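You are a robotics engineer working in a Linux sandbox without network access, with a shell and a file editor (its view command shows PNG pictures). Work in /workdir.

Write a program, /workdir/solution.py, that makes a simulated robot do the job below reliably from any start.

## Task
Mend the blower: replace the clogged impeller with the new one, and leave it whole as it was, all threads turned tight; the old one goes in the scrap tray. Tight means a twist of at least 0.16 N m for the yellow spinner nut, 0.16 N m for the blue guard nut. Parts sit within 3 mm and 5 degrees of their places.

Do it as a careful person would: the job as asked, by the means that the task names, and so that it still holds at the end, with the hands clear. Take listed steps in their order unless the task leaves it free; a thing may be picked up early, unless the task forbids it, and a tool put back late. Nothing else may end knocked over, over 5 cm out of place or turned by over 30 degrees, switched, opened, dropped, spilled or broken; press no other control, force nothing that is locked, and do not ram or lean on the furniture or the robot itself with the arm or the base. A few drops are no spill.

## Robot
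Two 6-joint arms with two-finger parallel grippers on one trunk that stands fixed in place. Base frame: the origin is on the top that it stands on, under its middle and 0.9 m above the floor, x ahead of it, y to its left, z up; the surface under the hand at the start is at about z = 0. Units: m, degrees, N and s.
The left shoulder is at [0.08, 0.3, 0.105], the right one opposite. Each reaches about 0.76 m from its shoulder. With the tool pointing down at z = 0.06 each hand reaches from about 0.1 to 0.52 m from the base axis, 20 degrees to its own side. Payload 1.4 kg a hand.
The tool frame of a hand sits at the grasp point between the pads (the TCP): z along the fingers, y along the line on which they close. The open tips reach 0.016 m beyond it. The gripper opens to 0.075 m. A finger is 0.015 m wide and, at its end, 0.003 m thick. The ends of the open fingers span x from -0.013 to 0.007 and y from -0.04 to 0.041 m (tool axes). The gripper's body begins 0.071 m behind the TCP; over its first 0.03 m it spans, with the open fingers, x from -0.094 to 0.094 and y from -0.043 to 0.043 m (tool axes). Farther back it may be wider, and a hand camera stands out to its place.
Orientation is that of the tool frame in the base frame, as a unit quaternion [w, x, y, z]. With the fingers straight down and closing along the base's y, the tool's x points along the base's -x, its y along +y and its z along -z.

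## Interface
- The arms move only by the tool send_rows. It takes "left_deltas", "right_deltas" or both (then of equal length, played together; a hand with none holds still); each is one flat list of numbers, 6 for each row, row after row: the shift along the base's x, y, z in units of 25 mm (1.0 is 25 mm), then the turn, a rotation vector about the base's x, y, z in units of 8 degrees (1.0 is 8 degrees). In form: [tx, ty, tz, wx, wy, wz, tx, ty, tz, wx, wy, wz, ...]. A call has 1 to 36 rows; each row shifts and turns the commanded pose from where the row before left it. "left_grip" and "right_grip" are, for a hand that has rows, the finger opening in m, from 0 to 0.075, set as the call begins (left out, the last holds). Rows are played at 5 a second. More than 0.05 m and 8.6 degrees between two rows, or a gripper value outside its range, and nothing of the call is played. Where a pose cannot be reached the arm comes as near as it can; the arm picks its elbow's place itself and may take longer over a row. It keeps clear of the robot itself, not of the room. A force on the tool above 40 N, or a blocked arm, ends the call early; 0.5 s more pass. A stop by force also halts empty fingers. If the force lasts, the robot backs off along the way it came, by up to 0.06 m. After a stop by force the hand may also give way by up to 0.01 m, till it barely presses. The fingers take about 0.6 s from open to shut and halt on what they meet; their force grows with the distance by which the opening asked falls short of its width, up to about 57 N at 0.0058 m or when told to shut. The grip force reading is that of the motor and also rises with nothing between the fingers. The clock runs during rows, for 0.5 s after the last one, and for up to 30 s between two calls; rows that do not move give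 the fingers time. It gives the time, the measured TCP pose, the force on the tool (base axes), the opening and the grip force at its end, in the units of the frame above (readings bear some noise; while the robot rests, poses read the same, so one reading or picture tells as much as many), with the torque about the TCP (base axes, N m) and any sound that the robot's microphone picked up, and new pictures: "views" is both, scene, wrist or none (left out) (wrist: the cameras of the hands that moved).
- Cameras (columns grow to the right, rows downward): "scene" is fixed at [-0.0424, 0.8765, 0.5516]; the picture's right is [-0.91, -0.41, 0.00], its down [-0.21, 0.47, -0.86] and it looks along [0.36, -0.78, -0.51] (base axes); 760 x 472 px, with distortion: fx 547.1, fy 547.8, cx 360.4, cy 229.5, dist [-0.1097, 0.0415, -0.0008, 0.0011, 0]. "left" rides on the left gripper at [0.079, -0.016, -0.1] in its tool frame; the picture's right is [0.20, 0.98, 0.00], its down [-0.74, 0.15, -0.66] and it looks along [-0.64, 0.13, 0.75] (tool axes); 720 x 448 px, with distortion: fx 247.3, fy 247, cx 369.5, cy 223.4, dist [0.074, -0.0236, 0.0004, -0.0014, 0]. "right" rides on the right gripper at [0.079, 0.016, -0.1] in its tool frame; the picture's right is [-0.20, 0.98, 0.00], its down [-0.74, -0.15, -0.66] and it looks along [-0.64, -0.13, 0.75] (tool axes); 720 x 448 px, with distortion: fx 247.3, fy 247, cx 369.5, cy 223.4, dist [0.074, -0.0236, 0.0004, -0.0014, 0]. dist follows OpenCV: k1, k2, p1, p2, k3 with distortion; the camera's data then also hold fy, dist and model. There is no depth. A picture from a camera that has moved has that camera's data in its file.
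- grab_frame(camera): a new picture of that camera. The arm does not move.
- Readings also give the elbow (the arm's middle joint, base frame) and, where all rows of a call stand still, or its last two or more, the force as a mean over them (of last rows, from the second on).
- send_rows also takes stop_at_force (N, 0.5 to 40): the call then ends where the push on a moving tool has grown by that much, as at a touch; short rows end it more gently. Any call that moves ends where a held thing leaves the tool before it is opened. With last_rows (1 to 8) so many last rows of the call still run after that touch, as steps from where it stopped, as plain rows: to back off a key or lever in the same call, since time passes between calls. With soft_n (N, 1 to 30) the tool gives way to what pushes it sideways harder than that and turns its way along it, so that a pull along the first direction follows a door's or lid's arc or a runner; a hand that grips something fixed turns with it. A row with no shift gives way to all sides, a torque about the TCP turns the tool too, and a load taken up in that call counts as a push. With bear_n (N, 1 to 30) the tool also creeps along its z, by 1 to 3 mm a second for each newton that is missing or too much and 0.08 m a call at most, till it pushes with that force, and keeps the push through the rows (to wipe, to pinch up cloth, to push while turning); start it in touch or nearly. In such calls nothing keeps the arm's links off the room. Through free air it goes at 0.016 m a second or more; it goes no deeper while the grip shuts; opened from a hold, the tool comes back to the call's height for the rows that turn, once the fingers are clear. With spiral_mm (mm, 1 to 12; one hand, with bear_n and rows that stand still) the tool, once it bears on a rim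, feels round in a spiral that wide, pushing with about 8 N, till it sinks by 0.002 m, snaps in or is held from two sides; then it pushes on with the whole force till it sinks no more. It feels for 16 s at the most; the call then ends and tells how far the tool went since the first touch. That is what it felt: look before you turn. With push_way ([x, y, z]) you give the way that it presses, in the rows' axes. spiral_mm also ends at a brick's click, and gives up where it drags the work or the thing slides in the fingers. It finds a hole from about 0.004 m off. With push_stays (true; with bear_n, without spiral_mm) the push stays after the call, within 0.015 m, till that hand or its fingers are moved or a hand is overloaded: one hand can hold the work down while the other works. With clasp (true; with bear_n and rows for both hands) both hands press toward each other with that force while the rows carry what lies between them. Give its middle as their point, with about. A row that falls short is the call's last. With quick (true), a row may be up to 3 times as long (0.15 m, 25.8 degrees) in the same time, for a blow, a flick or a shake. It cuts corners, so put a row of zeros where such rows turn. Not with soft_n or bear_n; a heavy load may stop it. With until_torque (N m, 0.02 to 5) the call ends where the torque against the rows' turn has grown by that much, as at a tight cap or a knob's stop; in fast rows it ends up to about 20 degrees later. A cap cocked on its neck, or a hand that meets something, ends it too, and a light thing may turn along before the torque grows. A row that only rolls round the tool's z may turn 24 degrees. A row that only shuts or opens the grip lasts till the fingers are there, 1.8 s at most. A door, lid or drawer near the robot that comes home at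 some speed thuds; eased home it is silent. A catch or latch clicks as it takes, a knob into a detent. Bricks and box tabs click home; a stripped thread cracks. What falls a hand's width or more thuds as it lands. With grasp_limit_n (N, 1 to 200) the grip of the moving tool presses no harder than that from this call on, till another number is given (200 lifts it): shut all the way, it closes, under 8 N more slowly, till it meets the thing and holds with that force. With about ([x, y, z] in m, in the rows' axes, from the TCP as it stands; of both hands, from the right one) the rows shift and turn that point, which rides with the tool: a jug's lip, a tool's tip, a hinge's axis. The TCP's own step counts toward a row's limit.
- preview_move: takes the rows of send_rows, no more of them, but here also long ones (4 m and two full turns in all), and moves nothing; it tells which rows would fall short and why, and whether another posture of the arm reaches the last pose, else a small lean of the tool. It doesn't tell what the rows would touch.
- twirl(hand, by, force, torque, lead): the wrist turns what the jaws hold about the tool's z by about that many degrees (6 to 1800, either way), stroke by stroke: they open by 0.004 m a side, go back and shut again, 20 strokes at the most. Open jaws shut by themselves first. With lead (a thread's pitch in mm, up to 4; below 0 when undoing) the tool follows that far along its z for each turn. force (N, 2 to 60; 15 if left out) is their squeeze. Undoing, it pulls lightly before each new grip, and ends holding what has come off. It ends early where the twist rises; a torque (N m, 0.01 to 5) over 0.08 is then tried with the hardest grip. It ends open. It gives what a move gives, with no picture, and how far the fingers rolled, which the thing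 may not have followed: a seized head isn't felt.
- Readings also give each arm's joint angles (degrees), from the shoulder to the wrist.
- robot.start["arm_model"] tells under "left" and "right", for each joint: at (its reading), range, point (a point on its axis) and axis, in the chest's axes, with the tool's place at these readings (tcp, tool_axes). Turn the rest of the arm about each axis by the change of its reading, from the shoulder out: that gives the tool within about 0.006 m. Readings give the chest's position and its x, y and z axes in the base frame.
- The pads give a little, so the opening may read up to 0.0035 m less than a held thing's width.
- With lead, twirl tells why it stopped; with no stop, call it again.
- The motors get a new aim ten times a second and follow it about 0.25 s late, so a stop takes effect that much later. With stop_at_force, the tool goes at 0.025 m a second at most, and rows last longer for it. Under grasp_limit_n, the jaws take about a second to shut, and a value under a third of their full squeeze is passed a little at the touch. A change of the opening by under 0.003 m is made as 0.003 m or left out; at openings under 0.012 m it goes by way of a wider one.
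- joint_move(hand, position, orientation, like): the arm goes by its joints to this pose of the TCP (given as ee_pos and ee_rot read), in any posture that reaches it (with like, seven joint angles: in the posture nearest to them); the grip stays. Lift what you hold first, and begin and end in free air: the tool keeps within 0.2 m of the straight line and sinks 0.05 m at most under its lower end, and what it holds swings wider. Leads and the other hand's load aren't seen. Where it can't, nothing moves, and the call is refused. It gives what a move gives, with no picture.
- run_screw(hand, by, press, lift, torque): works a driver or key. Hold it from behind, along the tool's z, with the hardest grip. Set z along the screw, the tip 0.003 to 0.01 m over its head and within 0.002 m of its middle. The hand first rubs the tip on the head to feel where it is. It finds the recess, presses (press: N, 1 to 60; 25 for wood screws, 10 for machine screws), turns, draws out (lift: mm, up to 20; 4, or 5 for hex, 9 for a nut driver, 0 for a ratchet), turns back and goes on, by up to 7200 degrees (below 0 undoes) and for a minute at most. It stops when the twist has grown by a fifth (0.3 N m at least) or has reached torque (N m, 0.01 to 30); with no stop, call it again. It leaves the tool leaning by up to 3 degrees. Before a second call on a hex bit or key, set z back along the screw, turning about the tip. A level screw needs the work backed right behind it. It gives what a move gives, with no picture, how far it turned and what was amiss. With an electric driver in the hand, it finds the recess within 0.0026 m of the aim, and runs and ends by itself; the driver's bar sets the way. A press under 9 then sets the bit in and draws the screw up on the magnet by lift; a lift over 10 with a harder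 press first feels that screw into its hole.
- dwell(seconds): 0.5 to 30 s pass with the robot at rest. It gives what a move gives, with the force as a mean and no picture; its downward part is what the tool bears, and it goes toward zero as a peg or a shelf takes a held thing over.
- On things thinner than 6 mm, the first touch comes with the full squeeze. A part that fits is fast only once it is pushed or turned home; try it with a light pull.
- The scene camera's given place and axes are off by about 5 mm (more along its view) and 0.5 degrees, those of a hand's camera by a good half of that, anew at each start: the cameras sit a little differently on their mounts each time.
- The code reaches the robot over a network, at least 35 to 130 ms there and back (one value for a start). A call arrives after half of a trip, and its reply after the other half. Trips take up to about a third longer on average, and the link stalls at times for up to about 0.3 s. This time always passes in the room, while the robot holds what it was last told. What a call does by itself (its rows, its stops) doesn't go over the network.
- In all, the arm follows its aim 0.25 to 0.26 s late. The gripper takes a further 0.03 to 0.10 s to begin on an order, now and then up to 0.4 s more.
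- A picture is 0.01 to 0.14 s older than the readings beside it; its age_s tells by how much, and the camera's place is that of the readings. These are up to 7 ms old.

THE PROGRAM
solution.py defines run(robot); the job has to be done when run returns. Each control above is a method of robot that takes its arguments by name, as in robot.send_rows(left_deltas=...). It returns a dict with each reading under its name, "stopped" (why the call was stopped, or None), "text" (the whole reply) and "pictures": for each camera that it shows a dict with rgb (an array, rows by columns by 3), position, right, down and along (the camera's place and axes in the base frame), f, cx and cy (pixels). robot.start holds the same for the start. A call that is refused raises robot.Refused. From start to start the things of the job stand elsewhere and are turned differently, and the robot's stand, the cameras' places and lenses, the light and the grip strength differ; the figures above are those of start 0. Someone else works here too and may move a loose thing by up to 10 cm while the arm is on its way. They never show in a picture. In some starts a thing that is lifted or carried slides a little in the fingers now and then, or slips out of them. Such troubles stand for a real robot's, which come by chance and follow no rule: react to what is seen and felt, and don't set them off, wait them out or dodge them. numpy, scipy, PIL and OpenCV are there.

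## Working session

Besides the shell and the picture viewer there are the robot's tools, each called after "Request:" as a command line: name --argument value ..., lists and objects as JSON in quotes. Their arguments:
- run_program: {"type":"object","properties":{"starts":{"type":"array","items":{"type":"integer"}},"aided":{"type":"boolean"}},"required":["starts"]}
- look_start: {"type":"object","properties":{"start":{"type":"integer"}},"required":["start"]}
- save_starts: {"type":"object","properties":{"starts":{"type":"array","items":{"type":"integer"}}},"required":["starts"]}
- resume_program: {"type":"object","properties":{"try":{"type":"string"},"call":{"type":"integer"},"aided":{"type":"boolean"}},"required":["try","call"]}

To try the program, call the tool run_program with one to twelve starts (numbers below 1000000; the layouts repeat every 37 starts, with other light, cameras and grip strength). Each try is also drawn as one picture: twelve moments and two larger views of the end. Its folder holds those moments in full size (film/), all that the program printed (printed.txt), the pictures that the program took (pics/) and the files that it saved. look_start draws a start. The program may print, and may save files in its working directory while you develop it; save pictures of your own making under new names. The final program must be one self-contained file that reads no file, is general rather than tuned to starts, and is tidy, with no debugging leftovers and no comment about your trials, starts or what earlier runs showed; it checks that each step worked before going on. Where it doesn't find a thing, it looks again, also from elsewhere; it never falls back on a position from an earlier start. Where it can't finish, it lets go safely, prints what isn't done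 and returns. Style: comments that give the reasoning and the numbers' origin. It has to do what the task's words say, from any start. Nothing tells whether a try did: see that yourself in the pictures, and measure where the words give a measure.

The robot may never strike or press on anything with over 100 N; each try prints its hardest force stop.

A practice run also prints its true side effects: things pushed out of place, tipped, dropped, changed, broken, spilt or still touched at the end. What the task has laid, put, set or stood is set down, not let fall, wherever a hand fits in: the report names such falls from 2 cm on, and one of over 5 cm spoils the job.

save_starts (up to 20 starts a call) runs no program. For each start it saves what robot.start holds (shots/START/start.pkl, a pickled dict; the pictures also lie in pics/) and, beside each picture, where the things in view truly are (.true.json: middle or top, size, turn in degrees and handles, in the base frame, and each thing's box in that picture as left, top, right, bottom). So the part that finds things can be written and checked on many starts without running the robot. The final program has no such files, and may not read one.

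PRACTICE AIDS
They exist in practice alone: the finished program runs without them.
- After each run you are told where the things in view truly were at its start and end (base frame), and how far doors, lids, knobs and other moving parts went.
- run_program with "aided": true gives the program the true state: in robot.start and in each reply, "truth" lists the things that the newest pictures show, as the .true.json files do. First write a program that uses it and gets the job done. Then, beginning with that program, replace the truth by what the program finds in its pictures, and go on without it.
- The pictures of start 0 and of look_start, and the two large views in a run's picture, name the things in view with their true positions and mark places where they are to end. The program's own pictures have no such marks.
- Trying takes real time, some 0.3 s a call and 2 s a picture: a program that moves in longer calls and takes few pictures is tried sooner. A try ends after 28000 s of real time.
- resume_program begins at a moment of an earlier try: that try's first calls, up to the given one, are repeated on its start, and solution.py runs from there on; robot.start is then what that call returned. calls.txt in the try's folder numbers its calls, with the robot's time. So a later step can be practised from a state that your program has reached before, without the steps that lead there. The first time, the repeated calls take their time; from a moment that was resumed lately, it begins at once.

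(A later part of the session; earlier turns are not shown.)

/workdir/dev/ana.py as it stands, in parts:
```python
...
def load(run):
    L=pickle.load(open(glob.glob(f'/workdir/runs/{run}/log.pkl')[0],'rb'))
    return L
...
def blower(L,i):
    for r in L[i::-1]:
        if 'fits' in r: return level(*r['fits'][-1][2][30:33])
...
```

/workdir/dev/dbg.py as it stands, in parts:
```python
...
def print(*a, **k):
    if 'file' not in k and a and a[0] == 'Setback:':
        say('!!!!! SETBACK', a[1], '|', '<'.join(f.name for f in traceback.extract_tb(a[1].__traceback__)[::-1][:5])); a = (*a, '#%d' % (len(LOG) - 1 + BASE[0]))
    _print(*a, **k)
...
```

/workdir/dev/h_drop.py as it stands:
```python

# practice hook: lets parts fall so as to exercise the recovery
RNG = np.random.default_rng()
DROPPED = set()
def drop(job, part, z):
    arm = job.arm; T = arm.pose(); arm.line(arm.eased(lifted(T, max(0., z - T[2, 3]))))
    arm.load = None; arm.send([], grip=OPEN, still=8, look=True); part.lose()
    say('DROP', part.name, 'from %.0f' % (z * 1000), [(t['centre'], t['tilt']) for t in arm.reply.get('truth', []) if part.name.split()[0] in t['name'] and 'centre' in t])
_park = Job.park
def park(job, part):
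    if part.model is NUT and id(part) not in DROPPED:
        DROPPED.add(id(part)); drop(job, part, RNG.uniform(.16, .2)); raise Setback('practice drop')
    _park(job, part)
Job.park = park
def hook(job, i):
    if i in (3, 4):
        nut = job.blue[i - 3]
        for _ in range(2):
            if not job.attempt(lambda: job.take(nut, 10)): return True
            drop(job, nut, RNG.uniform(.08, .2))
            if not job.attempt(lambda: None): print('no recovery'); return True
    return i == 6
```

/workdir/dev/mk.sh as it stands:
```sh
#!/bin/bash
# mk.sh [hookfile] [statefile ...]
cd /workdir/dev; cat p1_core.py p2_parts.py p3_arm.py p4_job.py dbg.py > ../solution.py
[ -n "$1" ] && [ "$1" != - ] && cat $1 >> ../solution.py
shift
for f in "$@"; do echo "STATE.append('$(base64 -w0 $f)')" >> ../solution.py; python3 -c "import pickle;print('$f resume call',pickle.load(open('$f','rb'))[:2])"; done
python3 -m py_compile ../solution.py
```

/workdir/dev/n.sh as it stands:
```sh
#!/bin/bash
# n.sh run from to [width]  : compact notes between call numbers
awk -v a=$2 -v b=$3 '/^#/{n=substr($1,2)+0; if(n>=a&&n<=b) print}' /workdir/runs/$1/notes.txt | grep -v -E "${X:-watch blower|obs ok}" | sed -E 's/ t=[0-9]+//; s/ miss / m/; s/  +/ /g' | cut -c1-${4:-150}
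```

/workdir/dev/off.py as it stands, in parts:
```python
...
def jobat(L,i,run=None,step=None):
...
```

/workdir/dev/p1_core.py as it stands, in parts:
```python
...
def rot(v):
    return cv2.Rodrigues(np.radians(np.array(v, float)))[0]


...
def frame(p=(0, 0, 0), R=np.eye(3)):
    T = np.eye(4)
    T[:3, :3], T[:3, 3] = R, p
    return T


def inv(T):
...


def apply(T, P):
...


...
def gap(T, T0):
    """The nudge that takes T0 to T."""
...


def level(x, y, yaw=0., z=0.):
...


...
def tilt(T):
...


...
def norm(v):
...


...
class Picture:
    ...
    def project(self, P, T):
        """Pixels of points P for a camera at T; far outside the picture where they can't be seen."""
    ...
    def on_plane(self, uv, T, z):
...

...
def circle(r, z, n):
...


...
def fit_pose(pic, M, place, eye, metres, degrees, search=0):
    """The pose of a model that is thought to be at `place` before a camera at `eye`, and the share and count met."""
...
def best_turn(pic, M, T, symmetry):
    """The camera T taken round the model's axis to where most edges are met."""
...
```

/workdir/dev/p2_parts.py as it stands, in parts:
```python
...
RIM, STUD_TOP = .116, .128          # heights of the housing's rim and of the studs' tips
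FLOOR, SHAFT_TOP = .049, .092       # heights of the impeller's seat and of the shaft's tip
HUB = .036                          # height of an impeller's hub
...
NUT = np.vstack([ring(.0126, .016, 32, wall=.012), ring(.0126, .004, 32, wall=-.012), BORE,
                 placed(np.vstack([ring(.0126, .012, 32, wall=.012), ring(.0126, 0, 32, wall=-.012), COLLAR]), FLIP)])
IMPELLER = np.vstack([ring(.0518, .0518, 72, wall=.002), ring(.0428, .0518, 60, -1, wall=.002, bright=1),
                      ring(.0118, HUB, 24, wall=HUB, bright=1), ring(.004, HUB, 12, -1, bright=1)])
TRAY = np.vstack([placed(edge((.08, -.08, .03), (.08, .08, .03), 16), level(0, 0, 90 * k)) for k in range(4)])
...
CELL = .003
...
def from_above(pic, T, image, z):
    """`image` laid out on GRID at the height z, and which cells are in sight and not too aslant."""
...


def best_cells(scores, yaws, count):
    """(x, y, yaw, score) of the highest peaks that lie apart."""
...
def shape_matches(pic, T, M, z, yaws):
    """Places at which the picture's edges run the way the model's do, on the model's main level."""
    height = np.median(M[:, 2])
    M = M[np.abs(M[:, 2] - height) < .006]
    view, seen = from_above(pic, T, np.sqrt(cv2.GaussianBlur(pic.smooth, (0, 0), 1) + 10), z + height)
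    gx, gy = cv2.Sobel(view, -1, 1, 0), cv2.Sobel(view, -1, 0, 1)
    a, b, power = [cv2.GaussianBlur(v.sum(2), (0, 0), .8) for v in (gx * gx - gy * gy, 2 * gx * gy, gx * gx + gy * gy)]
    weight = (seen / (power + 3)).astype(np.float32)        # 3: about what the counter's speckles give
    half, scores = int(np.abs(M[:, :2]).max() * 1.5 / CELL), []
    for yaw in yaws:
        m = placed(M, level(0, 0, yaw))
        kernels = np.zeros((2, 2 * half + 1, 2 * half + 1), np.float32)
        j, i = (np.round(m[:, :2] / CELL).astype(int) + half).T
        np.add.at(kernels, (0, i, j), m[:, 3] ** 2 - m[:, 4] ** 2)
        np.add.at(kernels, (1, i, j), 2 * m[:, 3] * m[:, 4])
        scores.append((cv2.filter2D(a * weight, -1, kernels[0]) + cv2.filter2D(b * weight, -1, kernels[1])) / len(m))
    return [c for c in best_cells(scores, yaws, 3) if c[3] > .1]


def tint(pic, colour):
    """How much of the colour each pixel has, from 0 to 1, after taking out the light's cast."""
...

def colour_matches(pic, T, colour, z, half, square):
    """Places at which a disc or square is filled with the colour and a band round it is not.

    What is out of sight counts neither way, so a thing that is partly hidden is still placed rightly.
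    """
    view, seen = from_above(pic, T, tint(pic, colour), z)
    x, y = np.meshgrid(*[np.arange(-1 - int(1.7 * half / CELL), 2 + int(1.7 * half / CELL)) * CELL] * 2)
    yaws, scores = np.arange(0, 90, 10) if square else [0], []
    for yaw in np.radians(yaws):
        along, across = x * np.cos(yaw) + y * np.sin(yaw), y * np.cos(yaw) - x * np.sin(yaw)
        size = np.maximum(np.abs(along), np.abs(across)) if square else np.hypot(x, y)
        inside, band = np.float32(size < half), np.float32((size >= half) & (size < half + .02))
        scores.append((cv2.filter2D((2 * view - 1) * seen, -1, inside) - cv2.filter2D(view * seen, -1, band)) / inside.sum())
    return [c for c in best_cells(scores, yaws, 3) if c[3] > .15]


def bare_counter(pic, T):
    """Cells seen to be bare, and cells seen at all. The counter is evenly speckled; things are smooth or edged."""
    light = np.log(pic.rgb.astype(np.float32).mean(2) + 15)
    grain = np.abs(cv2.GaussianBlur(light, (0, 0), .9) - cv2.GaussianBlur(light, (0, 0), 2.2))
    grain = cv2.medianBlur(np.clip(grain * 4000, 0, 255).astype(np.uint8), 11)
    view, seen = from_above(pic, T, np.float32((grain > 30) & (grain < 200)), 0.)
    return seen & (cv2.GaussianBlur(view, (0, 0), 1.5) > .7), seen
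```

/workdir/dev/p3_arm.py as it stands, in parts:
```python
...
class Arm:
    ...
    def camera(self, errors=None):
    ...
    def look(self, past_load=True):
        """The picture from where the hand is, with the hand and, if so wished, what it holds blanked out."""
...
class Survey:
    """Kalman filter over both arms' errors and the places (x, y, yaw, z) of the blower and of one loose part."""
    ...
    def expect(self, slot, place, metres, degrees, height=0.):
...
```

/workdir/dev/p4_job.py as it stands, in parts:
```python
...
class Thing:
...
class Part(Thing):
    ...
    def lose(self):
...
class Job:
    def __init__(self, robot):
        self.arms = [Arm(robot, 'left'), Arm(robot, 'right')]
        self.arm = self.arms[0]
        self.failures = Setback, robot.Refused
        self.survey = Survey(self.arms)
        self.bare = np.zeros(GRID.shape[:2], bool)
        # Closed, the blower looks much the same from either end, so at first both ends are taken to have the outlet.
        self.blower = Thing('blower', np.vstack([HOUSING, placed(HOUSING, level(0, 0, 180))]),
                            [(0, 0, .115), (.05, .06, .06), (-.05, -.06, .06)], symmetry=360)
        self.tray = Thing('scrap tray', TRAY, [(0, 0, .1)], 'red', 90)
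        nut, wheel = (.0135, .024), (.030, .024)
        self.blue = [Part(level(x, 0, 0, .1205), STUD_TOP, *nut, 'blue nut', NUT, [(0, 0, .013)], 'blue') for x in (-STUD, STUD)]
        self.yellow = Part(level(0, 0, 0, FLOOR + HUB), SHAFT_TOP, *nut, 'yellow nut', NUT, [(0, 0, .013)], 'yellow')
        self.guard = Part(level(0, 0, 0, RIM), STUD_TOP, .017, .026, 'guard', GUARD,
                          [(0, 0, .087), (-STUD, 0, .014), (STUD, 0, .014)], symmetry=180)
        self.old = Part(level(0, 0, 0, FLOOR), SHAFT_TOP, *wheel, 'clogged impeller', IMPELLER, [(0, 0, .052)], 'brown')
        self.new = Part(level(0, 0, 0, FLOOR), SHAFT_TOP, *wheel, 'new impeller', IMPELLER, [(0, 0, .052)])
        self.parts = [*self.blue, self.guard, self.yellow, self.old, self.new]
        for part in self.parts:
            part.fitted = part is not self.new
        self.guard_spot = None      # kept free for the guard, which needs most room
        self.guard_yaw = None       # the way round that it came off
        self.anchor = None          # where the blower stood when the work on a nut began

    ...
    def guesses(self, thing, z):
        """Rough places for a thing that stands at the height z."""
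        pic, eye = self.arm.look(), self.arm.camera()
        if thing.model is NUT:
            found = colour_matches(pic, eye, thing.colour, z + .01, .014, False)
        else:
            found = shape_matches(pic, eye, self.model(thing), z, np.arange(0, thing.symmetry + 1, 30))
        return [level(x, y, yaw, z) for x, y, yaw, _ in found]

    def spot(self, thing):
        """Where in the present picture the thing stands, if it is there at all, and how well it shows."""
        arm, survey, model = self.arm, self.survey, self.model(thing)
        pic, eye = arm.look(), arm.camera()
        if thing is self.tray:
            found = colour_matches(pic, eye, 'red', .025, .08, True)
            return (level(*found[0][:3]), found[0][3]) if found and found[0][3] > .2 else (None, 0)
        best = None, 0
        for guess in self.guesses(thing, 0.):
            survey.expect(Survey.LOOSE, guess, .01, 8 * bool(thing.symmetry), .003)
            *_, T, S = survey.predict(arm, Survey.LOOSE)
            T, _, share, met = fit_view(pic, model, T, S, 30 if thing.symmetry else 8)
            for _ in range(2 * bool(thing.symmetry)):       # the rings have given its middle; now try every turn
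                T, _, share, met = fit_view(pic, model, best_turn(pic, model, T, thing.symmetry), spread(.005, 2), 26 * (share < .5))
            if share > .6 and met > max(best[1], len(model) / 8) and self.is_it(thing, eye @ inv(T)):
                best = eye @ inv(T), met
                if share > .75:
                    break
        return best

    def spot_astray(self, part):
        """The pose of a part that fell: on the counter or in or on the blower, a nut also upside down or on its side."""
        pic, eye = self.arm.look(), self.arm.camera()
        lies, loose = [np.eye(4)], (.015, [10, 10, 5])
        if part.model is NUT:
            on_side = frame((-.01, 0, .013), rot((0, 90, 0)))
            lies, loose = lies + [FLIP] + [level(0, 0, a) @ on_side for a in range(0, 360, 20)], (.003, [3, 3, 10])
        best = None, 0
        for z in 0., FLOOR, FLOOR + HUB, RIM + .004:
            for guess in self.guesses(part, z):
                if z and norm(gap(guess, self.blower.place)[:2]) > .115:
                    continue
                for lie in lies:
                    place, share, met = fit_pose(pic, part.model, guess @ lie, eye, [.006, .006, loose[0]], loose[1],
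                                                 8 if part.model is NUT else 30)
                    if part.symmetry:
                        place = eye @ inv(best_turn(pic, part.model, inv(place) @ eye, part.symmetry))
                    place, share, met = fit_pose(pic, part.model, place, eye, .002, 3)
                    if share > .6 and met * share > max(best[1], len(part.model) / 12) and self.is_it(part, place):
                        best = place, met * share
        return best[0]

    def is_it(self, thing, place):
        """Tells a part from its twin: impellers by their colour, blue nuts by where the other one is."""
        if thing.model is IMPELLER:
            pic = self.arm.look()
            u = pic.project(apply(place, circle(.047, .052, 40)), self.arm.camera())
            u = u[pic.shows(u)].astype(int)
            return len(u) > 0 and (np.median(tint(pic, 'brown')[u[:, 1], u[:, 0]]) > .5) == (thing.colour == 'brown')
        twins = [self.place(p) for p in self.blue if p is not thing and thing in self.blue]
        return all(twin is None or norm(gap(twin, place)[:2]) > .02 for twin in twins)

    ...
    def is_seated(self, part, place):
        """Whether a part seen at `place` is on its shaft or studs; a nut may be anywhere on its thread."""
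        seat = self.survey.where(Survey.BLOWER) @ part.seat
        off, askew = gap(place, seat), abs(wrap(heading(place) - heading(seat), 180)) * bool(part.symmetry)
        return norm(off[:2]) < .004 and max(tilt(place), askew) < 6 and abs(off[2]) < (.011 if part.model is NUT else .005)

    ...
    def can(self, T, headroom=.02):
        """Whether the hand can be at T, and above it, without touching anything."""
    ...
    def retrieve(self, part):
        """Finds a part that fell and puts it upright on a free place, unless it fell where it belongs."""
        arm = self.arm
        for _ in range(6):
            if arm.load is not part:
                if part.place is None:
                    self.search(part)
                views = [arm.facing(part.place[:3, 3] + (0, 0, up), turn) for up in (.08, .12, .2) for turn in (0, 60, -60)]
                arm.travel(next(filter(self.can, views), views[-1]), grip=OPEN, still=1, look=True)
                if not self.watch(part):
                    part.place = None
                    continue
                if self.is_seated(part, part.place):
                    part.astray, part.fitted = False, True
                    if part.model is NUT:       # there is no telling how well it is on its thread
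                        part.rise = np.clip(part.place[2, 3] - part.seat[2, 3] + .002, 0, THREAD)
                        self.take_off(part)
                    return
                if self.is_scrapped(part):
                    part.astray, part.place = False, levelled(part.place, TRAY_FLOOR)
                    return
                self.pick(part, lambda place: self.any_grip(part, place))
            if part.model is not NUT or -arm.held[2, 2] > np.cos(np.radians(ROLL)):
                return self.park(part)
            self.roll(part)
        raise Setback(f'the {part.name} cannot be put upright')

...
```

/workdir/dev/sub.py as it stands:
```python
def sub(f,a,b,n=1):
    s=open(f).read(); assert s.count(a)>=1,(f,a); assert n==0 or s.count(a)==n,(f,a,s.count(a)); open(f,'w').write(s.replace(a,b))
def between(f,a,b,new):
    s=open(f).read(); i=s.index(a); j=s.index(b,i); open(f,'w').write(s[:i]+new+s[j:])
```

View /workdir/dev/m.jpg

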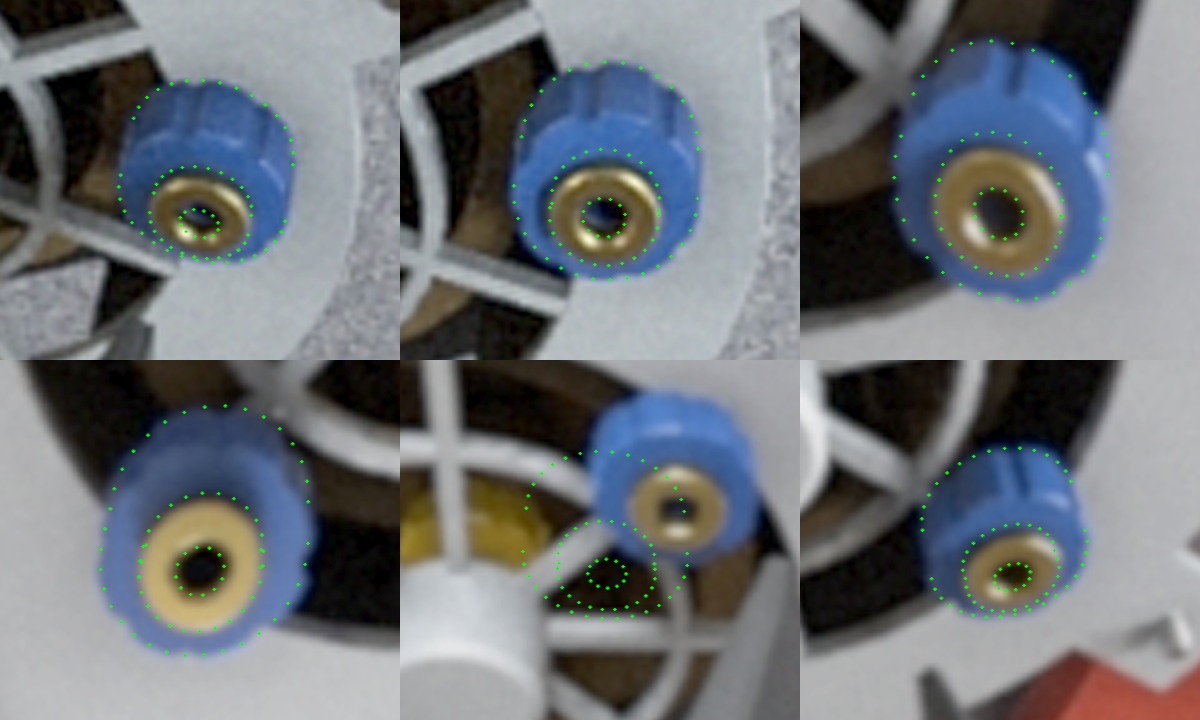

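```bash
cd /workdir/dev; cat > e.py <<'E'
from sub import *
between('p2_parts.py','def colour_matches(','def bare_counter(','''def tray_match(pic, T):
    """(x, y, yaw, score) of the square that is most nearly filled with red while a band round it is not.

    What is out of sight counts neither way, so a tray that is partly hidden is still placed rightly.
    """
    view, seen = from_above(pic, T, tint(pic, 'red'), .025)
    x, y = np.meshgrid(*[np.arange(-46, 47) * CELL] * 2)
    yaws, scores = np.arange(0, 90, 10), []
    for yaw in np.radians(yaws):
        size = np.maximum(np.abs(x * np.cos(yaw) + y * np.sin(yaw)), np.abs(y * np.cos(yaw) - x * np.sin(yaw)))
        inside, band = np.float32(size < .08), np.float32((size >= .08) & (size < .1))
        scores.append((cv2.filter2D((2 * view - 1) * seen, -1, inside) - cv2.filter2D(view * seen, -1, band)) / inside.sum())
    return best_cells(scores, yaws, 1)[0]


def nut_matches(pic, T, colour, z):
    """The middles of patches of the colour that would have the size of a nut at the height z."""
    mask = cv2.morphologyEx(np.uint8(tint(pic, colour) > .5), cv2.MORPH_OPEN, np.ones((3, 3)))
    found = []
    for contour in cv2.findContours(mask, cv2.RETR_EXTERNAL, cv2.CHAIN_APPROX_SIMPLE)[0]:
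        patch = cv2.moments(cv2.convexHull(contour))
        if patch['m00'] > 60:
            p = pic.on_plane([patch['m10'] / patch['m00'], patch['m01'] / patch['m00']], T, z)[0]
            wheel = np.vstack([p + circle(.0126, dz, 16) for dz in (-.006, .006)])
            size = patch['m00'] / (cv2.contourArea(cv2.convexHull(np.float32(pic.project(wheel, T)))) + 1)
            if .5 < size < 1.35:        # on its side it looks smaller
                found.append((abs(size - 1), *p[:2]))
    return [(x, y, 0.) for _, x, y in sorted(found)[:4]]


''')
sub('p2_parts.py',"    return [c for c in best_cells(scores, yaws, 3) if c[3] > .1]","    return [c[:3] for c in best_cells(scores, yaws, 3) if c[3] > .1]")
f='p4_job.py'
sub(f,"colour_matches(pic, eye, thing.colour, z + .01, .014, False)","nut_matches(pic, eye, thing.colour, z + .01)")
sub(f,"for x, y, yaw, _ in found]","for x, y, yaw in found]")
sub(f,'''            found = colour_matches(pic, eye, 'red', .025, .08, True)
            return (level(*found[0][:3]), found[0][3]) if found and found[0][3] > .2 else (None, 0)
''','''            *place, score = tray_match(pic, eye)
            return (level(*place), score) if score > .2 else (None, 0)
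''')
sub(f,"Thing('scrap tray', TRAY, [(0, 0, .1)], 'red', 90)","Thing('scrap tray', TRAY, [(0, 0, .1)])")
between(f,"    def spot_astray(self, part):","    def is_it(",'''    def spot_astray(self, part):
        """The pose of a part that fell: on the counter or in or on the blower, a nut any way up."""
        pic, eye, best = self.arm.look(), self.arm.camera(), (None, 0)
        for z in 0., FLOOR, FLOOR + HUB, RIM + .004:
            for guess in self.guesses(part, z):
                if z and norm(gap(guess, self.blower.place)[:2]) > .125:
                    continue
                if part.model is NUT:       # the patch's middle is that of the wheel, on the same line of sight at any height
                    sight = apply(guess, (0, 0, .01)) - eye[:3, 3]
                    lies = [frame(eye[:3, 3] + sight * (z + height - eye[2, 3]) / sight[2]) @ lie for height, lie in LIES]
                    fits = [fit_pose(pic, NUT, lie, eye, .003, 8) for lie in lies]
                else:
                    fits = [fit_pose(pic, part.model, guess, eye, [.006, .006, .015], [10, 10, 5], 30)]
                for place, _, _ in sorted(fits, key=lambda fit: -fit[1] * fit[2])[:4]:
                    if part.symmetry:
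                        place = eye @ inv(best_turn(pic, part.model, inv(place) @ eye, part.symmetry))
                    place, share, met = fit_pose(pic, part.model, place, eye, .002, 3)
                    if share > .5 and met * share > max(best[1], len(part.model) / 14) and self.is_it(part, place):
                        best = place, met * share
        return best[0]

''')
sub('p2_parts.py','IMPELLER = np.vstack(','''# The ways a fallen nut may lie: the height of its wheel's middle, and its frame about that middle.
LIES = [(height, level(0, 0, yaw) @ frame(R=rot((0, lean, 0))) @ frame((0, 0, -.01)))
        for lean, height, step in ((0, .01, 360), (35, .013, 45), (90, .013, 20), (145, .012, 45), (180, .006, 360))
        for yaw in range(0, 360, step)]
IMPELLER = np.vstack(''')
sub(f,"next(filter(self.can, views), views[-1])","next((T for T in views if self.can(T, 0.)), views[3])")
sub(f,'''        return norm(off[:2]) < .004 and max(tilt(place), askew) < 6 and abs(off[2]) < (.011 if part.model is NUT else .005)''','''        aside, above = (.008, .011) if part.model is NUT else (.004, .005)
        return norm(off[:2]) < aside and max(tilt(place), askew) < 8 and abs(off[2]) < above''')
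E
python3 e.py; python3 v10.py; cat > v11.py <<'E'
# spot and spot_astray on every logged picture in which a nut was watched on the counter
from v10 import *
bad=n=0; T0=time.time()
for run in sys.argv[1:]:
    L=load(run); txt=open(f'/workdir/runs/{run}/notes.txt').read().split('\n')
    for l in txt:
        if ' watch ' in l and 'nut True' in l:
            i=int(l.split()[0][1:]); name=l.split('watch ')[1].split(' True')[0]
            f=[f for f in L[i].get('fits',[]) if f[3][0]==34]
            if not f: continue
            est=level(*f[-1][2][34:38]); job=jobat(L,i); job.arm.load=None; job.blower.place=blower(L,i); job.survey.expect(Survey.BLOWER,job.blower.place,0,0)
            part=[p for p in job.parts if p.name==name][0]
            for p in job.blue: p.lose()
            gs=job.guesses(part,0.); n+=1; d=min([norm(gap(g,est)[:2]) for g in gs]+[1])
            P=job.spot_astray(part); other=P is not None and norm(gap(P,est)[:2])>.03
            if d>.004 or P is None or tilt(P)>10 or (norm(gap(P,est)[:3])>.004 and not other):
                bad+=1; print(run[4:],i,name,'guess %.1f'%(d*1000),len(gs),None if P is None else (gap(P,est)[:3]*1000,round(tilt(P))))
print(bad,n,(time.time()-T0)/n)
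E
python3 v11.py 014_start7 014_start8 014_start10 014_start12 012_start23 012_start34
```

```text
start18 59 (array([ 1.32, -0.94, -1.62]), 177) 1.3s [[53.0, -151.0], [-4.0, -0.0]]
start18 61 (array([ 1.56, -0.41, -2.22]), 177) 1.2s [[-2.0, -1.0], [55.0, -150.0]]
start18 63 (array([ 1.34, -0.44, -2.56]), 177) 1.2s [[-2.0, -0.0], [54.0, -150.0]]
start15 53 (array([ 3.34,  3.21, -0.58]), 177) 0.6s [[1.0, 2.0]]
start15 54 (array([ 2.5 ,  3.22, -1.15]), 178) 0.7s [[3.0, 1.0]]
start15 55 (array([ 4.66,  3.6 , -0.4 ]), 177) 1.3s [[-11.0, -145.0], [2.0, 5.0]]
start15 57 (array([ 2.77,  3.53, -1.18]), 178) 0.7s [[-0.0, 2.0]]
start15 58 (array([ 3.59,  2.3 , -0.65]), 179) 0.6s [[4.0, -2.0]]
start15 59 (array([ 5.32,  3.07, -0.92]), 178) 1.2s [[-11.0, -146.0], [3.0, 4.0]]
start15 60 (array([ 3.17,  2.73, -0.47]), 177) 1.2s [[-1.0, -1.0], [-11.0, -147.0]]
start13 50 (array([ 5.13, -1.74, -3.05]), 0) 1.2s [[-55.0, -186.0], [7.0, -2.0]]
start13 52 (array([ 5.05, -1.75, -3.53]), 0) 1.2s [[-55.0, -186.0], [7.0, -2.0]]
start7 248 yellow nut guess 0.9 1 (array([ 1.47, 10.32, -4.79]), 28)
start10 176 yellow nut guess 0.2 1 (array([0.04, 2.36, 4.71]), 3)
start10 251 yellow nut guess 0.5 1 (array([0.48, 2.15, 4.24]), 3)
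start10 252 yellow nut guess 0.6 1 (array([1.06, 2.02, 4.56]), 1)
4 47 0.7560081228296808
```

```bash
cd /workdir/dev; python3 - <<'E'
from sub import *
sub('p4_job.py','''                    if share > .5 and met * share > max(best[1], len(part.model) / 14) and self.is_it(part, place):
                        best = place, met * share
''','''                    score = met * share * (1 - .2 * abs(np.sin(np.radians(2 * tilt(place)))))      # few things lie aslant
                    if share > .5 and score > max(best[1], len(part.model) / 14) and self.is_it(part, place):
                        best = place, score
''')
E
python3 v11.py 014_start7; ./mk.sh h_drop.py
```

```text
0 9 0.8198225763108995
```

Request:
run_program --starts '[13,15,17,18]' --aided true

```text
start 13: the program ran to its end; ended at 380 s after 159 calls; force stops 0; side effects: none; picture: runs/016_start13/film.png
truly, at the start (base frame, m): spare hood blower middle [0.216, 0.116, 0.064], turned -107.0 degrees; new impeller middle [0.239, 0.38, 0.026], turned -171.0 degrees; grey inlet guard middle [0.206, 0.119, 0.128], turned -107.0 degrees; yellow spinner nut middle [0.206, 0.119, 0.093], turned -107.0 degrees; blue guard nut middle [0.236, 0.213, 0.129], turned -107.0 degrees; blue guard nut middle [0.177, 0.026, 0.129], turned -107.0 degrees; clogged impeller middle [0.206, 0.119, 0.075], turned -107.0 degrees; scrap tray top [0.414, 0.467, 0.004], turned -82.0 degrees; new grease filter middle [0.39, -0.293, 0.004], its own corners [[0.212, -0.033, 0.005], [0.212, -0.555, 0.005], [0.569, -0.555, 0.005], [0.569, -0.032, 0.005]], 100% lying open; new carbon filter middle [0.378, -0.305, 0.002], its own corners [[0.199, -0.045, 0.002], [0.2, -0.567, 0.002], [0.557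, -0.567, 0.002], [0.558, -0.044, 0.002]], 100% lying open; scrap tray middle [0.414, 0.467, 0.015], turned -82.0 degrees; saucepan middle [0.635, 0.28, 0.067], turned -90.0 degrees; scrubbing brush middle [0.665, -0.26, 0.042], turned -95.0 degrees; sponge middle [0.655, -0.393, 0.016]; washing-up liquid middle [0.68, -0.14, 0.113], turned -80.0 degrees; measuring jug middle [0.65, 0.56, 0.073], turned 110.0 degrees
truly, at the end (base frame, m): spare hood blower middle [0.216, 0.122, 0.064], turned -106.0 degrees; new impeller middle [0.239, 0.38, 0.026], turned -171.0 degrees; grey inlet guard middle [0.206, 0.125, 0.128], turned -106.0 degrees; yellow spinner nut middle [0.206, 0.125, 0.093], turned -106.0 degrees; blue guard nut middle [0.339, 0.349, 0.012], turned -41.0 degrees; blue guard nut middle [0.178, 0.031, 0.129], turned -106.0 degrees; clogged impeller middle [0.206, 0.125, 0.075], turned -106.0 degrees; scrap tray top [0.414, 0.467, 0.004], turned -82.0 degrees; scrap tray middle [0.414, 0.467, 0.015], turned -82.0 degrees; saucepan middle [0.635, 0.28, 0.067], turned -90.0 degrees; top drawer unit drawer middle [0.157, -0.477, -0.122], slid to 0.0 (shut 0.0, open 0.475); measuring jug middle [0.65, 0.56, 0.073], turned 110.0 degrees; teaspoon middle [0.05, 0.12, 0.007], turned -86.0 degrees; new carbon filter middle [0.378, -0.305, 0.002], its own corners [[0.199, -0.045, 0.002], [0.2, -0.567, 0.002], [0.557, -0.567, 0.002], [0.558, -0.044, 0.002]], 100% lying open; new grease filter middle [0.39, -0.293, 0.004], its own corners [[0.212, -0.033, 0.005], [0.212, -0.555, 0.005], [0.569, -0.555, 0.005], [0.569, -0.032, 0.005]], 100% lying open
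truly, parts that move: top drawer unit drawer slides from 0 (shut) to 475 (open) mm: 0 at the start, 0 to 0 on the way, 0 at the end
Setback: practice drop #48
Setback: the fingers missed the blue nut #57
Setback: there is no way to grip the blue nut #107
Setback: there is no way to grip the blue nut #119
Setback: there is no way to grip the blue nut #129
Setback: there is no way to grip the blue nut #139
Setback: there is no way to grip the blue nut #149
Setback: there is no way to grip the blue nut #159
no recovery
ended at step 3 379.6

start 15: the program ran to its end; ended at 267 s after 107 calls; force stops 0; side effects: none; picture: runs/016_start15/film.png
truly, at the start (base frame, m): spare hood blower middle [0.255, -0.157, 0.064], turned -96.0 degrees; new impeller middle [0.183, 0.065, 0.026], turned 34.0 degrees; grey inlet guard middle [0.245, -0.156, 0.128], turned -96.0 degrees; yellow spinner nut middle [0.245, -0.156, 0.093], turned -96.0 degrees; blue guard nut middle [0.255, -0.058, 0.129], turned -96.0 degrees; blue guard nut middle [0.234, -0.253, 0.129], turned -96.0 degrees; clogged impeller middle [0.245, -0.156, 0.075], turned -96.0 degrees; scrap tray top [0.383, 0.107, 0.004], turned -76.0 degrees; measuring jug middle [0.6, 0.26, 0.073], turned 110.0 degrees; scrap tray middle [0.383, 0.107, 0.015], turned -76.0 degrees; dial middle [0.65, -0.35, 0.048], turned to 0.0 degrees (shut 0.0, open 355.0); washing-up liquid middle [0.63, -0.44, 0.113], turned -80.0 degrees; kitchen timer middle [0.65, -0.35, 0.017], turned -90.0 degrees; new grease filter middle [0.34, -0.593, 0.004], its own corners [[0.162, -0.333, 0.005], [0.162, -0.855, 0.005], [0.519, -0.855, 0.005], [0.519, -0.332, 0.005]], 100% lying open; saucepan middle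 [0.585, -0.02, 0.067], turned -90.0 degrees; new carbon filter middle [0.328, -0.605, 0.002], its own corners [[0.149, -0.345, 0.002], [0.15, -0.867, 0.002], [0.507, -0.867, 0.002], [0.508, -0.344, 0.002]], 100% lying open
truly, at the end (base frame, m): spare hood blower middle [0.255, -0.157, 0.064], turned -96.0 degrees; new impeller middle [0.183, 0.065, 0.026], turned 34.0 degrees; grey inlet guard middle [0.245, -0.156, 0.128], turned -96.0 degrees; blue guard nut middle [0.397, -0.287, 0.008], turned 134.0 degrees; clogged impeller middle [0.245, -0.156, 0.075], turned -96.0 degrees; scrap tray top [0.383, 0.107, 0.004], turned -76.0 degrees; dial middle [0.65, -0.35, 0.048], turned to 0.0 degrees (shut 0.0, open 355.0); kitchen timer middle [0.65, -0.35, 0.017], turned -90.0 degrees; washing-up liquid middle [0.63, -0.44, 0.113], turned -80.0 degrees; new grease filter middle [0.34, -0.593, 0.004], its own corners [[0.162, -0.333, 0.005], [0.162, -0.855, 0.005], [0.519, -0.855, 0.005], [0.519, -0.332, 0.005]], 100% lying open; new carbon filter middle [0.328, -0.605, 0.002], its own corners [[0.149, -0.345, 0.002], [0.15, -0.867, 0.002], [0.507, -0.867, 0.002], [0.508, -0.344, 0.002]], 100% lying open; scrubbing brush middle [0.615, -0.56, 0.042], turned -95.0 degrees; saucepan middle [0.585, -0.02, 0.067], turned -90.0 degrees; scrap tray middle [0.383, 0.107, 0.015], turned -76.0 degrees; teaspoon middle [0.0, -0.18, 0.007], turned -86.0 degrees
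truly, parts that move: dial turns from 0 (shut) to 355 (open) degrees: 0 at the start, 0 to 0 on the way, 0 at the end; top drawer unit drawer slides from 0 (shut) to 475 (open) mm: 0 at the start, 0 to 0 on the way, 0 at the end
Setback: practice drop #54
Setback: there is no way to grip the blue nut #92
Setback: there is no way to grip the blue nut #95
Setback: there is no way to grip the blue nut #98
Setback: there is no way to grip the blue nut #101
Setback: there is no way to grip the blue nut #104
Setback: there is no way to grip the blue nut #107
no recovery
ended at step 3 266.8

start 17: the program ran to its end; ended at 558 s after 210 calls; force stops 0; side effects: blower nut0 is still touched; picture: runs/016_start17/film.png
truly, at the start (base frame, m): spare hood blower middle [0.261, -0.095, 0.064], turned -119.0 degrees; new impeller middle [0.131, 0.147, 0.026], turned -43.0 degrees; grey inlet guard middle [0.252, -0.09, 0.128], turned -119.0 degrees; yellow spinner nut middle [0.252, -0.09, 0.093], turned -119.0 degrees; blue guard nut middle [0.3, -0.004, 0.129], turned -119.0 degrees; blue guard nut middle [0.204, -0.175, 0.129], turned -119.0 degrees; clogged impeller middle [0.252, -0.09, 0.075], turned -119.0 degrees; scrap tray top [0.342, 0.191, 0.004], turned -90.0 degrees; scrap tray middle [0.342, 0.191, 0.015], turned -90.0 degrees; measuring jug middle [0.6, 0.31, 0.073], turned 110.0 degrees; washing-up liquid middle [0.63, -0.39, 0.113], turned -80.0 degrees; dial middle [0.65, -0.3, 0.048], turned to 0.0 degrees (shut 0.0, open 355.0); kitchen timer middle [0.65, -0.3, 0.017], turned -90.0 degrees; new grease filter middle [0.34, -0.543, 0.004], its own corners [[0.162, -0.283, 0.005], [0.162, -0.805, 0.005], [0.519,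 -0.805, 0.005], [0.519, -0.282, 0.005]], 100% lying open; saucepan middle [0.585, 0.03, 0.067], turned -90.0 degrees; new carbon filter middle [0.328, -0.555, 0.002], its own corners [[0.149, -0.295, 0.002], [0.15, -0.817, 0.002], [0.507, -0.817, 0.002], [0.508, -0.294, 0.002]], 100% lying open
truly, at the end (base frame, m): spare hood blower middle [0.261, -0.095, 0.064], turned -119.0 degrees; new impeller middle [0.131, 0.147, 0.026], turned -43.0 degrees; grey inlet guard middle [0.252, -0.089, 0.128], turned -119.0 degrees; yellow spinner nut middle [0.252, -0.089, 0.093], turned -119.0 degrees; blue guard nut middle [0.366, -0.249, 0.206], turned -20.0 degrees; blue guard nut middle [0.204, -0.175, 0.129], turned -119.0 degrees; clogged impeller middle [0.252, -0.089, 0.075], turned -119.0 degrees; scrap tray top [0.342, 0.191, 0.004], turned -90.0 degrees; washing-up liquid middle [0.63, -0.39, 0.113], turned -80.0 degrees; dial middle [0.65, -0.3, 0.048], turned to 0.0 degrees (shut 0.0, open 355.0); kitchen timer middle [0.65, -0.3, 0.017], turned -90.0 degrees; new grease filter middle [0.34, -0.543, 0.004], its own corners [[0.162, -0.283, 0.005], [0.162, -0.805, 0.005], [0.519, -0.805, 0.005], [0.519, -0.282, 0.005]], 100% lying open; new carbon filter middle [0.328, -0.555, 0.002], its own corners [[0.149, -0.295, 0.002], [0.15, -0.817, 0.002], [0.507, -0.817, 0.002], [0.508, -0.294, 0.002]], 100% lying open; scrubbing brush middle [0.615, -0.51, 0.042], turned -95.0 degrees; teaspoon middle [0.0, -0.13, 0.007], turned -86.0 degrees; saucepan middle [0.585, 0.03, 0.067], turned -90.0 degrees
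truly, parts that move: dial turns from 0 (shut) to 355 (open) degrees: 0 at the start, 0 to 0 on the way, 0 at the end
Setback: practice drop #63
Setback: there is no room on the counter for the blue nut #205
Setback: there is no room on the counter for the blue nut #206
Setback: there is no room on the counter for the blue nut #207
Setback: there is no room on the counter for the blue nut #208
Setback: there is no room on the counter for the blue nut #209
Setback: there is no room on the counter for the blue nut #210
no recovery
ended at step 3 558.1

start 18: the program ran to its end; ended at 244 s after 107 calls; force stops 1, the hardest at 51 N; side effects: none; picture: runs/016_start18/film.png
truly, at the start (base frame, m): spare hood blower middle [0.298, 0.208, 0.064], turned -63.0 degrees; new impeller middle [0.157, 0.515, 0.026], turned 116.0 degrees; grey inlet guard middle [0.289, 0.203, 0.128], turned -63.0 degrees; yellow spinner nut middle [0.288, 0.203, 0.093], turned -63.0 degrees; blue guard nut middle [0.244, 0.291, 0.129], turned -63.0 degrees; blue guard nut middle [0.333, 0.116, 0.129], turned -63.0 degrees; clogged impeller middle [0.288, 0.203, 0.075], turned -63.0 degrees; scrap tray top [0.359, 0.508, 0.004], turned -89.0 degrees; new grease filter middle [0.34, -0.243, 0.004], its own corners [[0.162, 0.017, 0.005], [0.162, -0.505, 0.005], [0.519, -0.505, 0.005], [0.519, 0.018, 0.005]], 100% lying open; new carbon filter middle [0.328, -0.255, 0.002], its own corners [[0.149, 0.005, 0.002], [0.15, -0.517, 0.002], [0.507, -0.517, 0.002], [0.508, 0.006, 0.002]], 100% lying open; saucepan middle [0.585, 0.33, 0.067], turned -90.0 degrees; sponge middle [0.605, -0.343, 0.016]; scrap tray middle [0.359, 0.508, 0.015], turned -89.0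 degrees; scrubbing brush middle [0.615, -0.21, 0.042], turned -95.0 degrees; washing-up liquid middle [0.63, -0.09, 0.113], turned -80.0 degrees; measuring jug middle [0.6, 0.61, 0.073], turned 110.0 degrees
truly, at the end (base frame, m): spare hood blower middle [0.397, 0.353, 0.083], turned -104.0 degrees; new impeller middle [0.157, 0.515, 0.026], turned 116.0 degrees; grey inlet guard middle [0.388, 0.345, 0.146], turned -104.0 degrees; blue guard nut middle [0.033, 0.652, 0.008], turned -107.0 degrees; clogged impeller middle [0.387, 0.354, 0.094], turned -104.0 degrees; scrap tray top [0.36, 0.508, 0.004], turned -89.0 degrees; scrap tray middle [0.36, 0.508, 0.015], turned -89.0 degrees; new carbon filter middle [0.328, -0.255, 0.002], its own corners [[0.149, 0.005, 0.002], [0.15, -0.517, 0.002], [0.507, -0.517, 0.002], [0.508, 0.006, 0.002]], 100% lying open; new grease filter middle [0.34, -0.243, 0.004], its own corners [[0.162, 0.017, 0.005], [0.162, -0.505, 0.005], [0.519, -0.505, 0.005], [0.519, 0.018, 0.005]], 100% lying open
truly, parts that move: dial turns from 0 (shut) to 355 (open) degrees: 0 at the start, 0 to 0 on the way, 0 at the end
Setback: practice drop #52
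Setback: the fingers missed the blue nut #62
Setback: the way was blocked #76
Setback: the blue nut did not come to rest where it should #83
Setback: the blue nut did not come to rest where it should #88
Setback: the blue nut did not come to rest where it should #93
NOT DONE take off the first guard nut
ended at step 2 244.3
```

```bash
cd /workdir/dev; X='settle|observe<' ./n.sh 016_start18 52 76 150 | sed -E 's/ m\[[^]]*\]//; s/ Mz \S+//; s/watch blue.*//' | grep -v '^#[0-9]* $'; echo;  X='settle|observe<|watch blue' ./n.sh 016_start13 48 58 150 | sed -E 's/ m\[[^]]*\]//; s/ Mz \S+//'
```

```text
#52 drop<park l [243.6 289.9 162.0] y-3 l10 F [-0.4 0.1 -0.4] w41.6 P 
#52 DROP blue nut from 162 [([0.243, 0.291, 0.135], 0), ([0.333, 0.116, 0.129], 0)]
#52 !!!!! SETBACK practice drop | park<take_off<<lambda><attempt
#53 back_off<<module> l [243.8 289.8 162.2] y-3 l10 F [-0.7 -0.3 -0.1] w41.6 
#54 back_off<<module> l [244.3 288.1 199.7] y-3 l18 F [-0.3 -0.2 0.2] w41.6 
#55 travel<search l [243.5 288.0 199.7] y-3 l18 F [-0.7 0.2 -0.5] w41.6 P 
#55 astray blue nut [245.2 290.1 124.2 1.0 -147.8] est-truth [2.1 -1.0 -2.8] yaw -0/-121 tilt 0
#56 travel<retrieve l [244.9 289.8 204.0] y-3 l18 F [0.5 0.7 1.5] w41.6 P 
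#56 astray blue nut [245.5 290.5 123.6 1.1 158.9] est-truth [2.3 -0.5 -3.4] yaw -0/-121 tilt 0
#57 travel<approach l [242.5 289.6 199.0] y-74 l24 F [-0.1 -0.4 0.7] w41.6 P 
#57 obs ok share 0.79 n 286 chi 7 [0.1 2.2 -0.1 -0.3 -0.2 -0.9] [287.4 202.4 -63.1 0.0]
#58 travel<approach l [241.6 289.3 159.7] y-75 l17 F [-0.5 -0.8 -0.5] w41.6 P 
#58 obs ok share 0.73 n 222 chi 1 [-0.1 -0.2 -0.1 -0.1 -0.2 -0.2] [287.9 202.6 -62.9 0.0]
#59 approach<unscrew l [241.6 288.8 139.3] y-76 l15 F [-0.8 0.8 1.1] w41.6 
#61 stroke<unscrew l [249.7 294.0 140.0] y53 l17 F [0.9 2.3 0.3] w0.0 P stopped in row 9 (left hand): the held 
#62 holding<unscrew l [251.3 294.3 139.8] y53 l17 F [0.6 0.2 -0.1] w41.6 
#62 !!!!! SETBACK the fingers missed the blue nut | holding<unscrew<take_off<retrieve<attempt
#63 back_off<<module> l [251.3 294.3 139.8] y53 l17 F [-0.2 0.2 -0.2] w41.6 
#64 back_off<<module> l [251.8 293.3 199.2] y53 l22 F [-1.7 0.8 -2.7] w41.6 
#65 travel<search l [251.2 293.7 199.6] y-2 l17 F [-2.1 -0.3 -0.7] w41.6 P 
#65 astray blue nut [232.3 286.2 124.8 1.5 150.2] est-truth [1.1 -0.7 -2.2] yaw -0/-128 tilt 0
#66 travel<retrieve l [230.9 286.4 204.2] y-5 l20 F [1.0 0.8 1.1] w41.6 P 
#66 astray blue nut [233.2 285.9 123.5 0.6 140.8] est-truth [2.1 -1.1 -3.5] yaw -0/-128 tilt 0
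#67 travel<approach l [232.7 285.7 197.3] y55 l26 F [-0.3 0.3 -0.1] w41.6 P 
#67 astray blue nut [232.2 288.0 125.0 1.9 -117.6] est-truth [1.1 0.7 -2.0] yaw 2/-128 tilt 0
#68 travel<approach l [231.5 287.7 159.5] y56 l22 F [0.7 0.4 1.2] w41.6 P 
#68 astray blue nut [232.7 287.8 125.0 1.6 -156.9] est-truth [1.4 0.8 -2.0] yaw -2/-128 tilt 0
#69 approach<pick l [232.6 288.5 137.8] y56 l22 F [0.7 0.2 0.7] w41.6 
#71 pick<retrieve l [232.6 287.8 137.6] y56 l21 F [-0.2 0.5 0.1] w24.8 
#72 lift<pick l [219.9 288.6 157.1] y55 l20 F [-1.5 -0.1 -15.0] w24.8 P 
#72 held share 0.83 n 24 chi 0 [0.1 -0.2 -0.9 -0.3 -0.9 0.1] to seat [-24.0 -1.8 24.7 2.4 0.6 60.2] tilt 2.4 est-truth [1.5 0.9 -0.8] yaw -3/-128 tilt
#73 travel<free_spot l [205.5 287.5 190.3] y54 l26 F [0.6 -0.9 -17.6] w26.7 
#74 travel<free_spot l [371.1 351.0 193.6] y-11 l16 F [1.3 -1.7 -12.6] w24.8 P 
#75 travel<free_spot l [267.1 381.1 195.5] y20 l18 F [1.4 0.0 -11.0] w24.1 P 
#76 travel<park l [263.2 390.7 166.2] y20 l21 F [-3.2 -1.3 -2.2] w23.4 P stopped in row 4 (left hand): the fo
#76 !!!!! SETBACK the way was blocked | travel<park<park<retrieve<attempt

#48 drop<park l [239.1 213.0 187.3] y-26 l12 F [0.1 0.3 0.2] w42.0 P 
#48 DROP blue nut from 187 [([0.238, 0.215, 0.135], 0), ([0.178, 0.029, 0.129], 0)]
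#48 !!!!! SETBACK practice drop | park<take_off<<lambda><attempt
#49 back_off<<module> l [239.6 213.0 186.8] y-26 l12 F [0.3 0.3 0.4] w42.0 
#50 back_off<<module> l [240.0 213.1 198.5] y-26 l15 F [-1.1 -0.5 -0.3] w42.0 
#51 travel<search l [238.7 213.1 199.5] y-26 l15 F [0.8 -0.1 0.1] w42.0 P 
#51 astray blue nut [241.8 213.2 123.9 0.8 81.7] est-truth [3.8 -1.7 -3.1] yaw -1/-11 tilt 0
#52 travel<retrieve l [240.5 213.2 203.7] y-26 l17 F [0.5 -0.3 1.3] w42.0 P 
#52 astray blue nut [242.4 213.6 123.6 0.5 36.9] est-truth [4.5 -1.3 -3.4] yaw -0/-11 tilt 0
#53 travel<approach l [239.6 214.5 199.3] y-115 l19 F [1.0 0.2 0.3] w42.0 P 
#53 obs ok share 0.71 n 233 chi 2 [-0.1 -0.2 -0.4 0.0 -0.2 -0.3] [210.0 119.8 -107.6 0.0]
#54 travel<approach l [239.3 213.8 161.2] y-116 l10 F [-1.1 0.3 0.3] w42.0 P 
#54 obs ok share 0.70 n 193 chi 2 [0.2 0.3 -0.2 0.0 -0.2 -0.2] [210.2 120.0 -107.5 0.0]
#55 approach<unscrew l [239.8 213.1 138.5] y-116 l5 F [-0.6 1.7 -1.3] w42.0 
#56 stroke<unscrew l [251.8 209.1 138.6] y-1 l8 F [0.8 -0.5 0.2] w0.0 P stopped in row 8 (left hand): the he
#57 holding<unscrew l [254.1 208.3 138.2] y-1 l8 F [-0.7 0.1 -0.9] w42.4 
#57 !!!!! SETBACK the fingers missed the blue nut | holding<unscrew<take_off<retrieve<attempt
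#58 back_off<<module> l [254.1 208.3 138.2] y-1 l8 F [-0.9 0.4 -1.1] w42.4 
```

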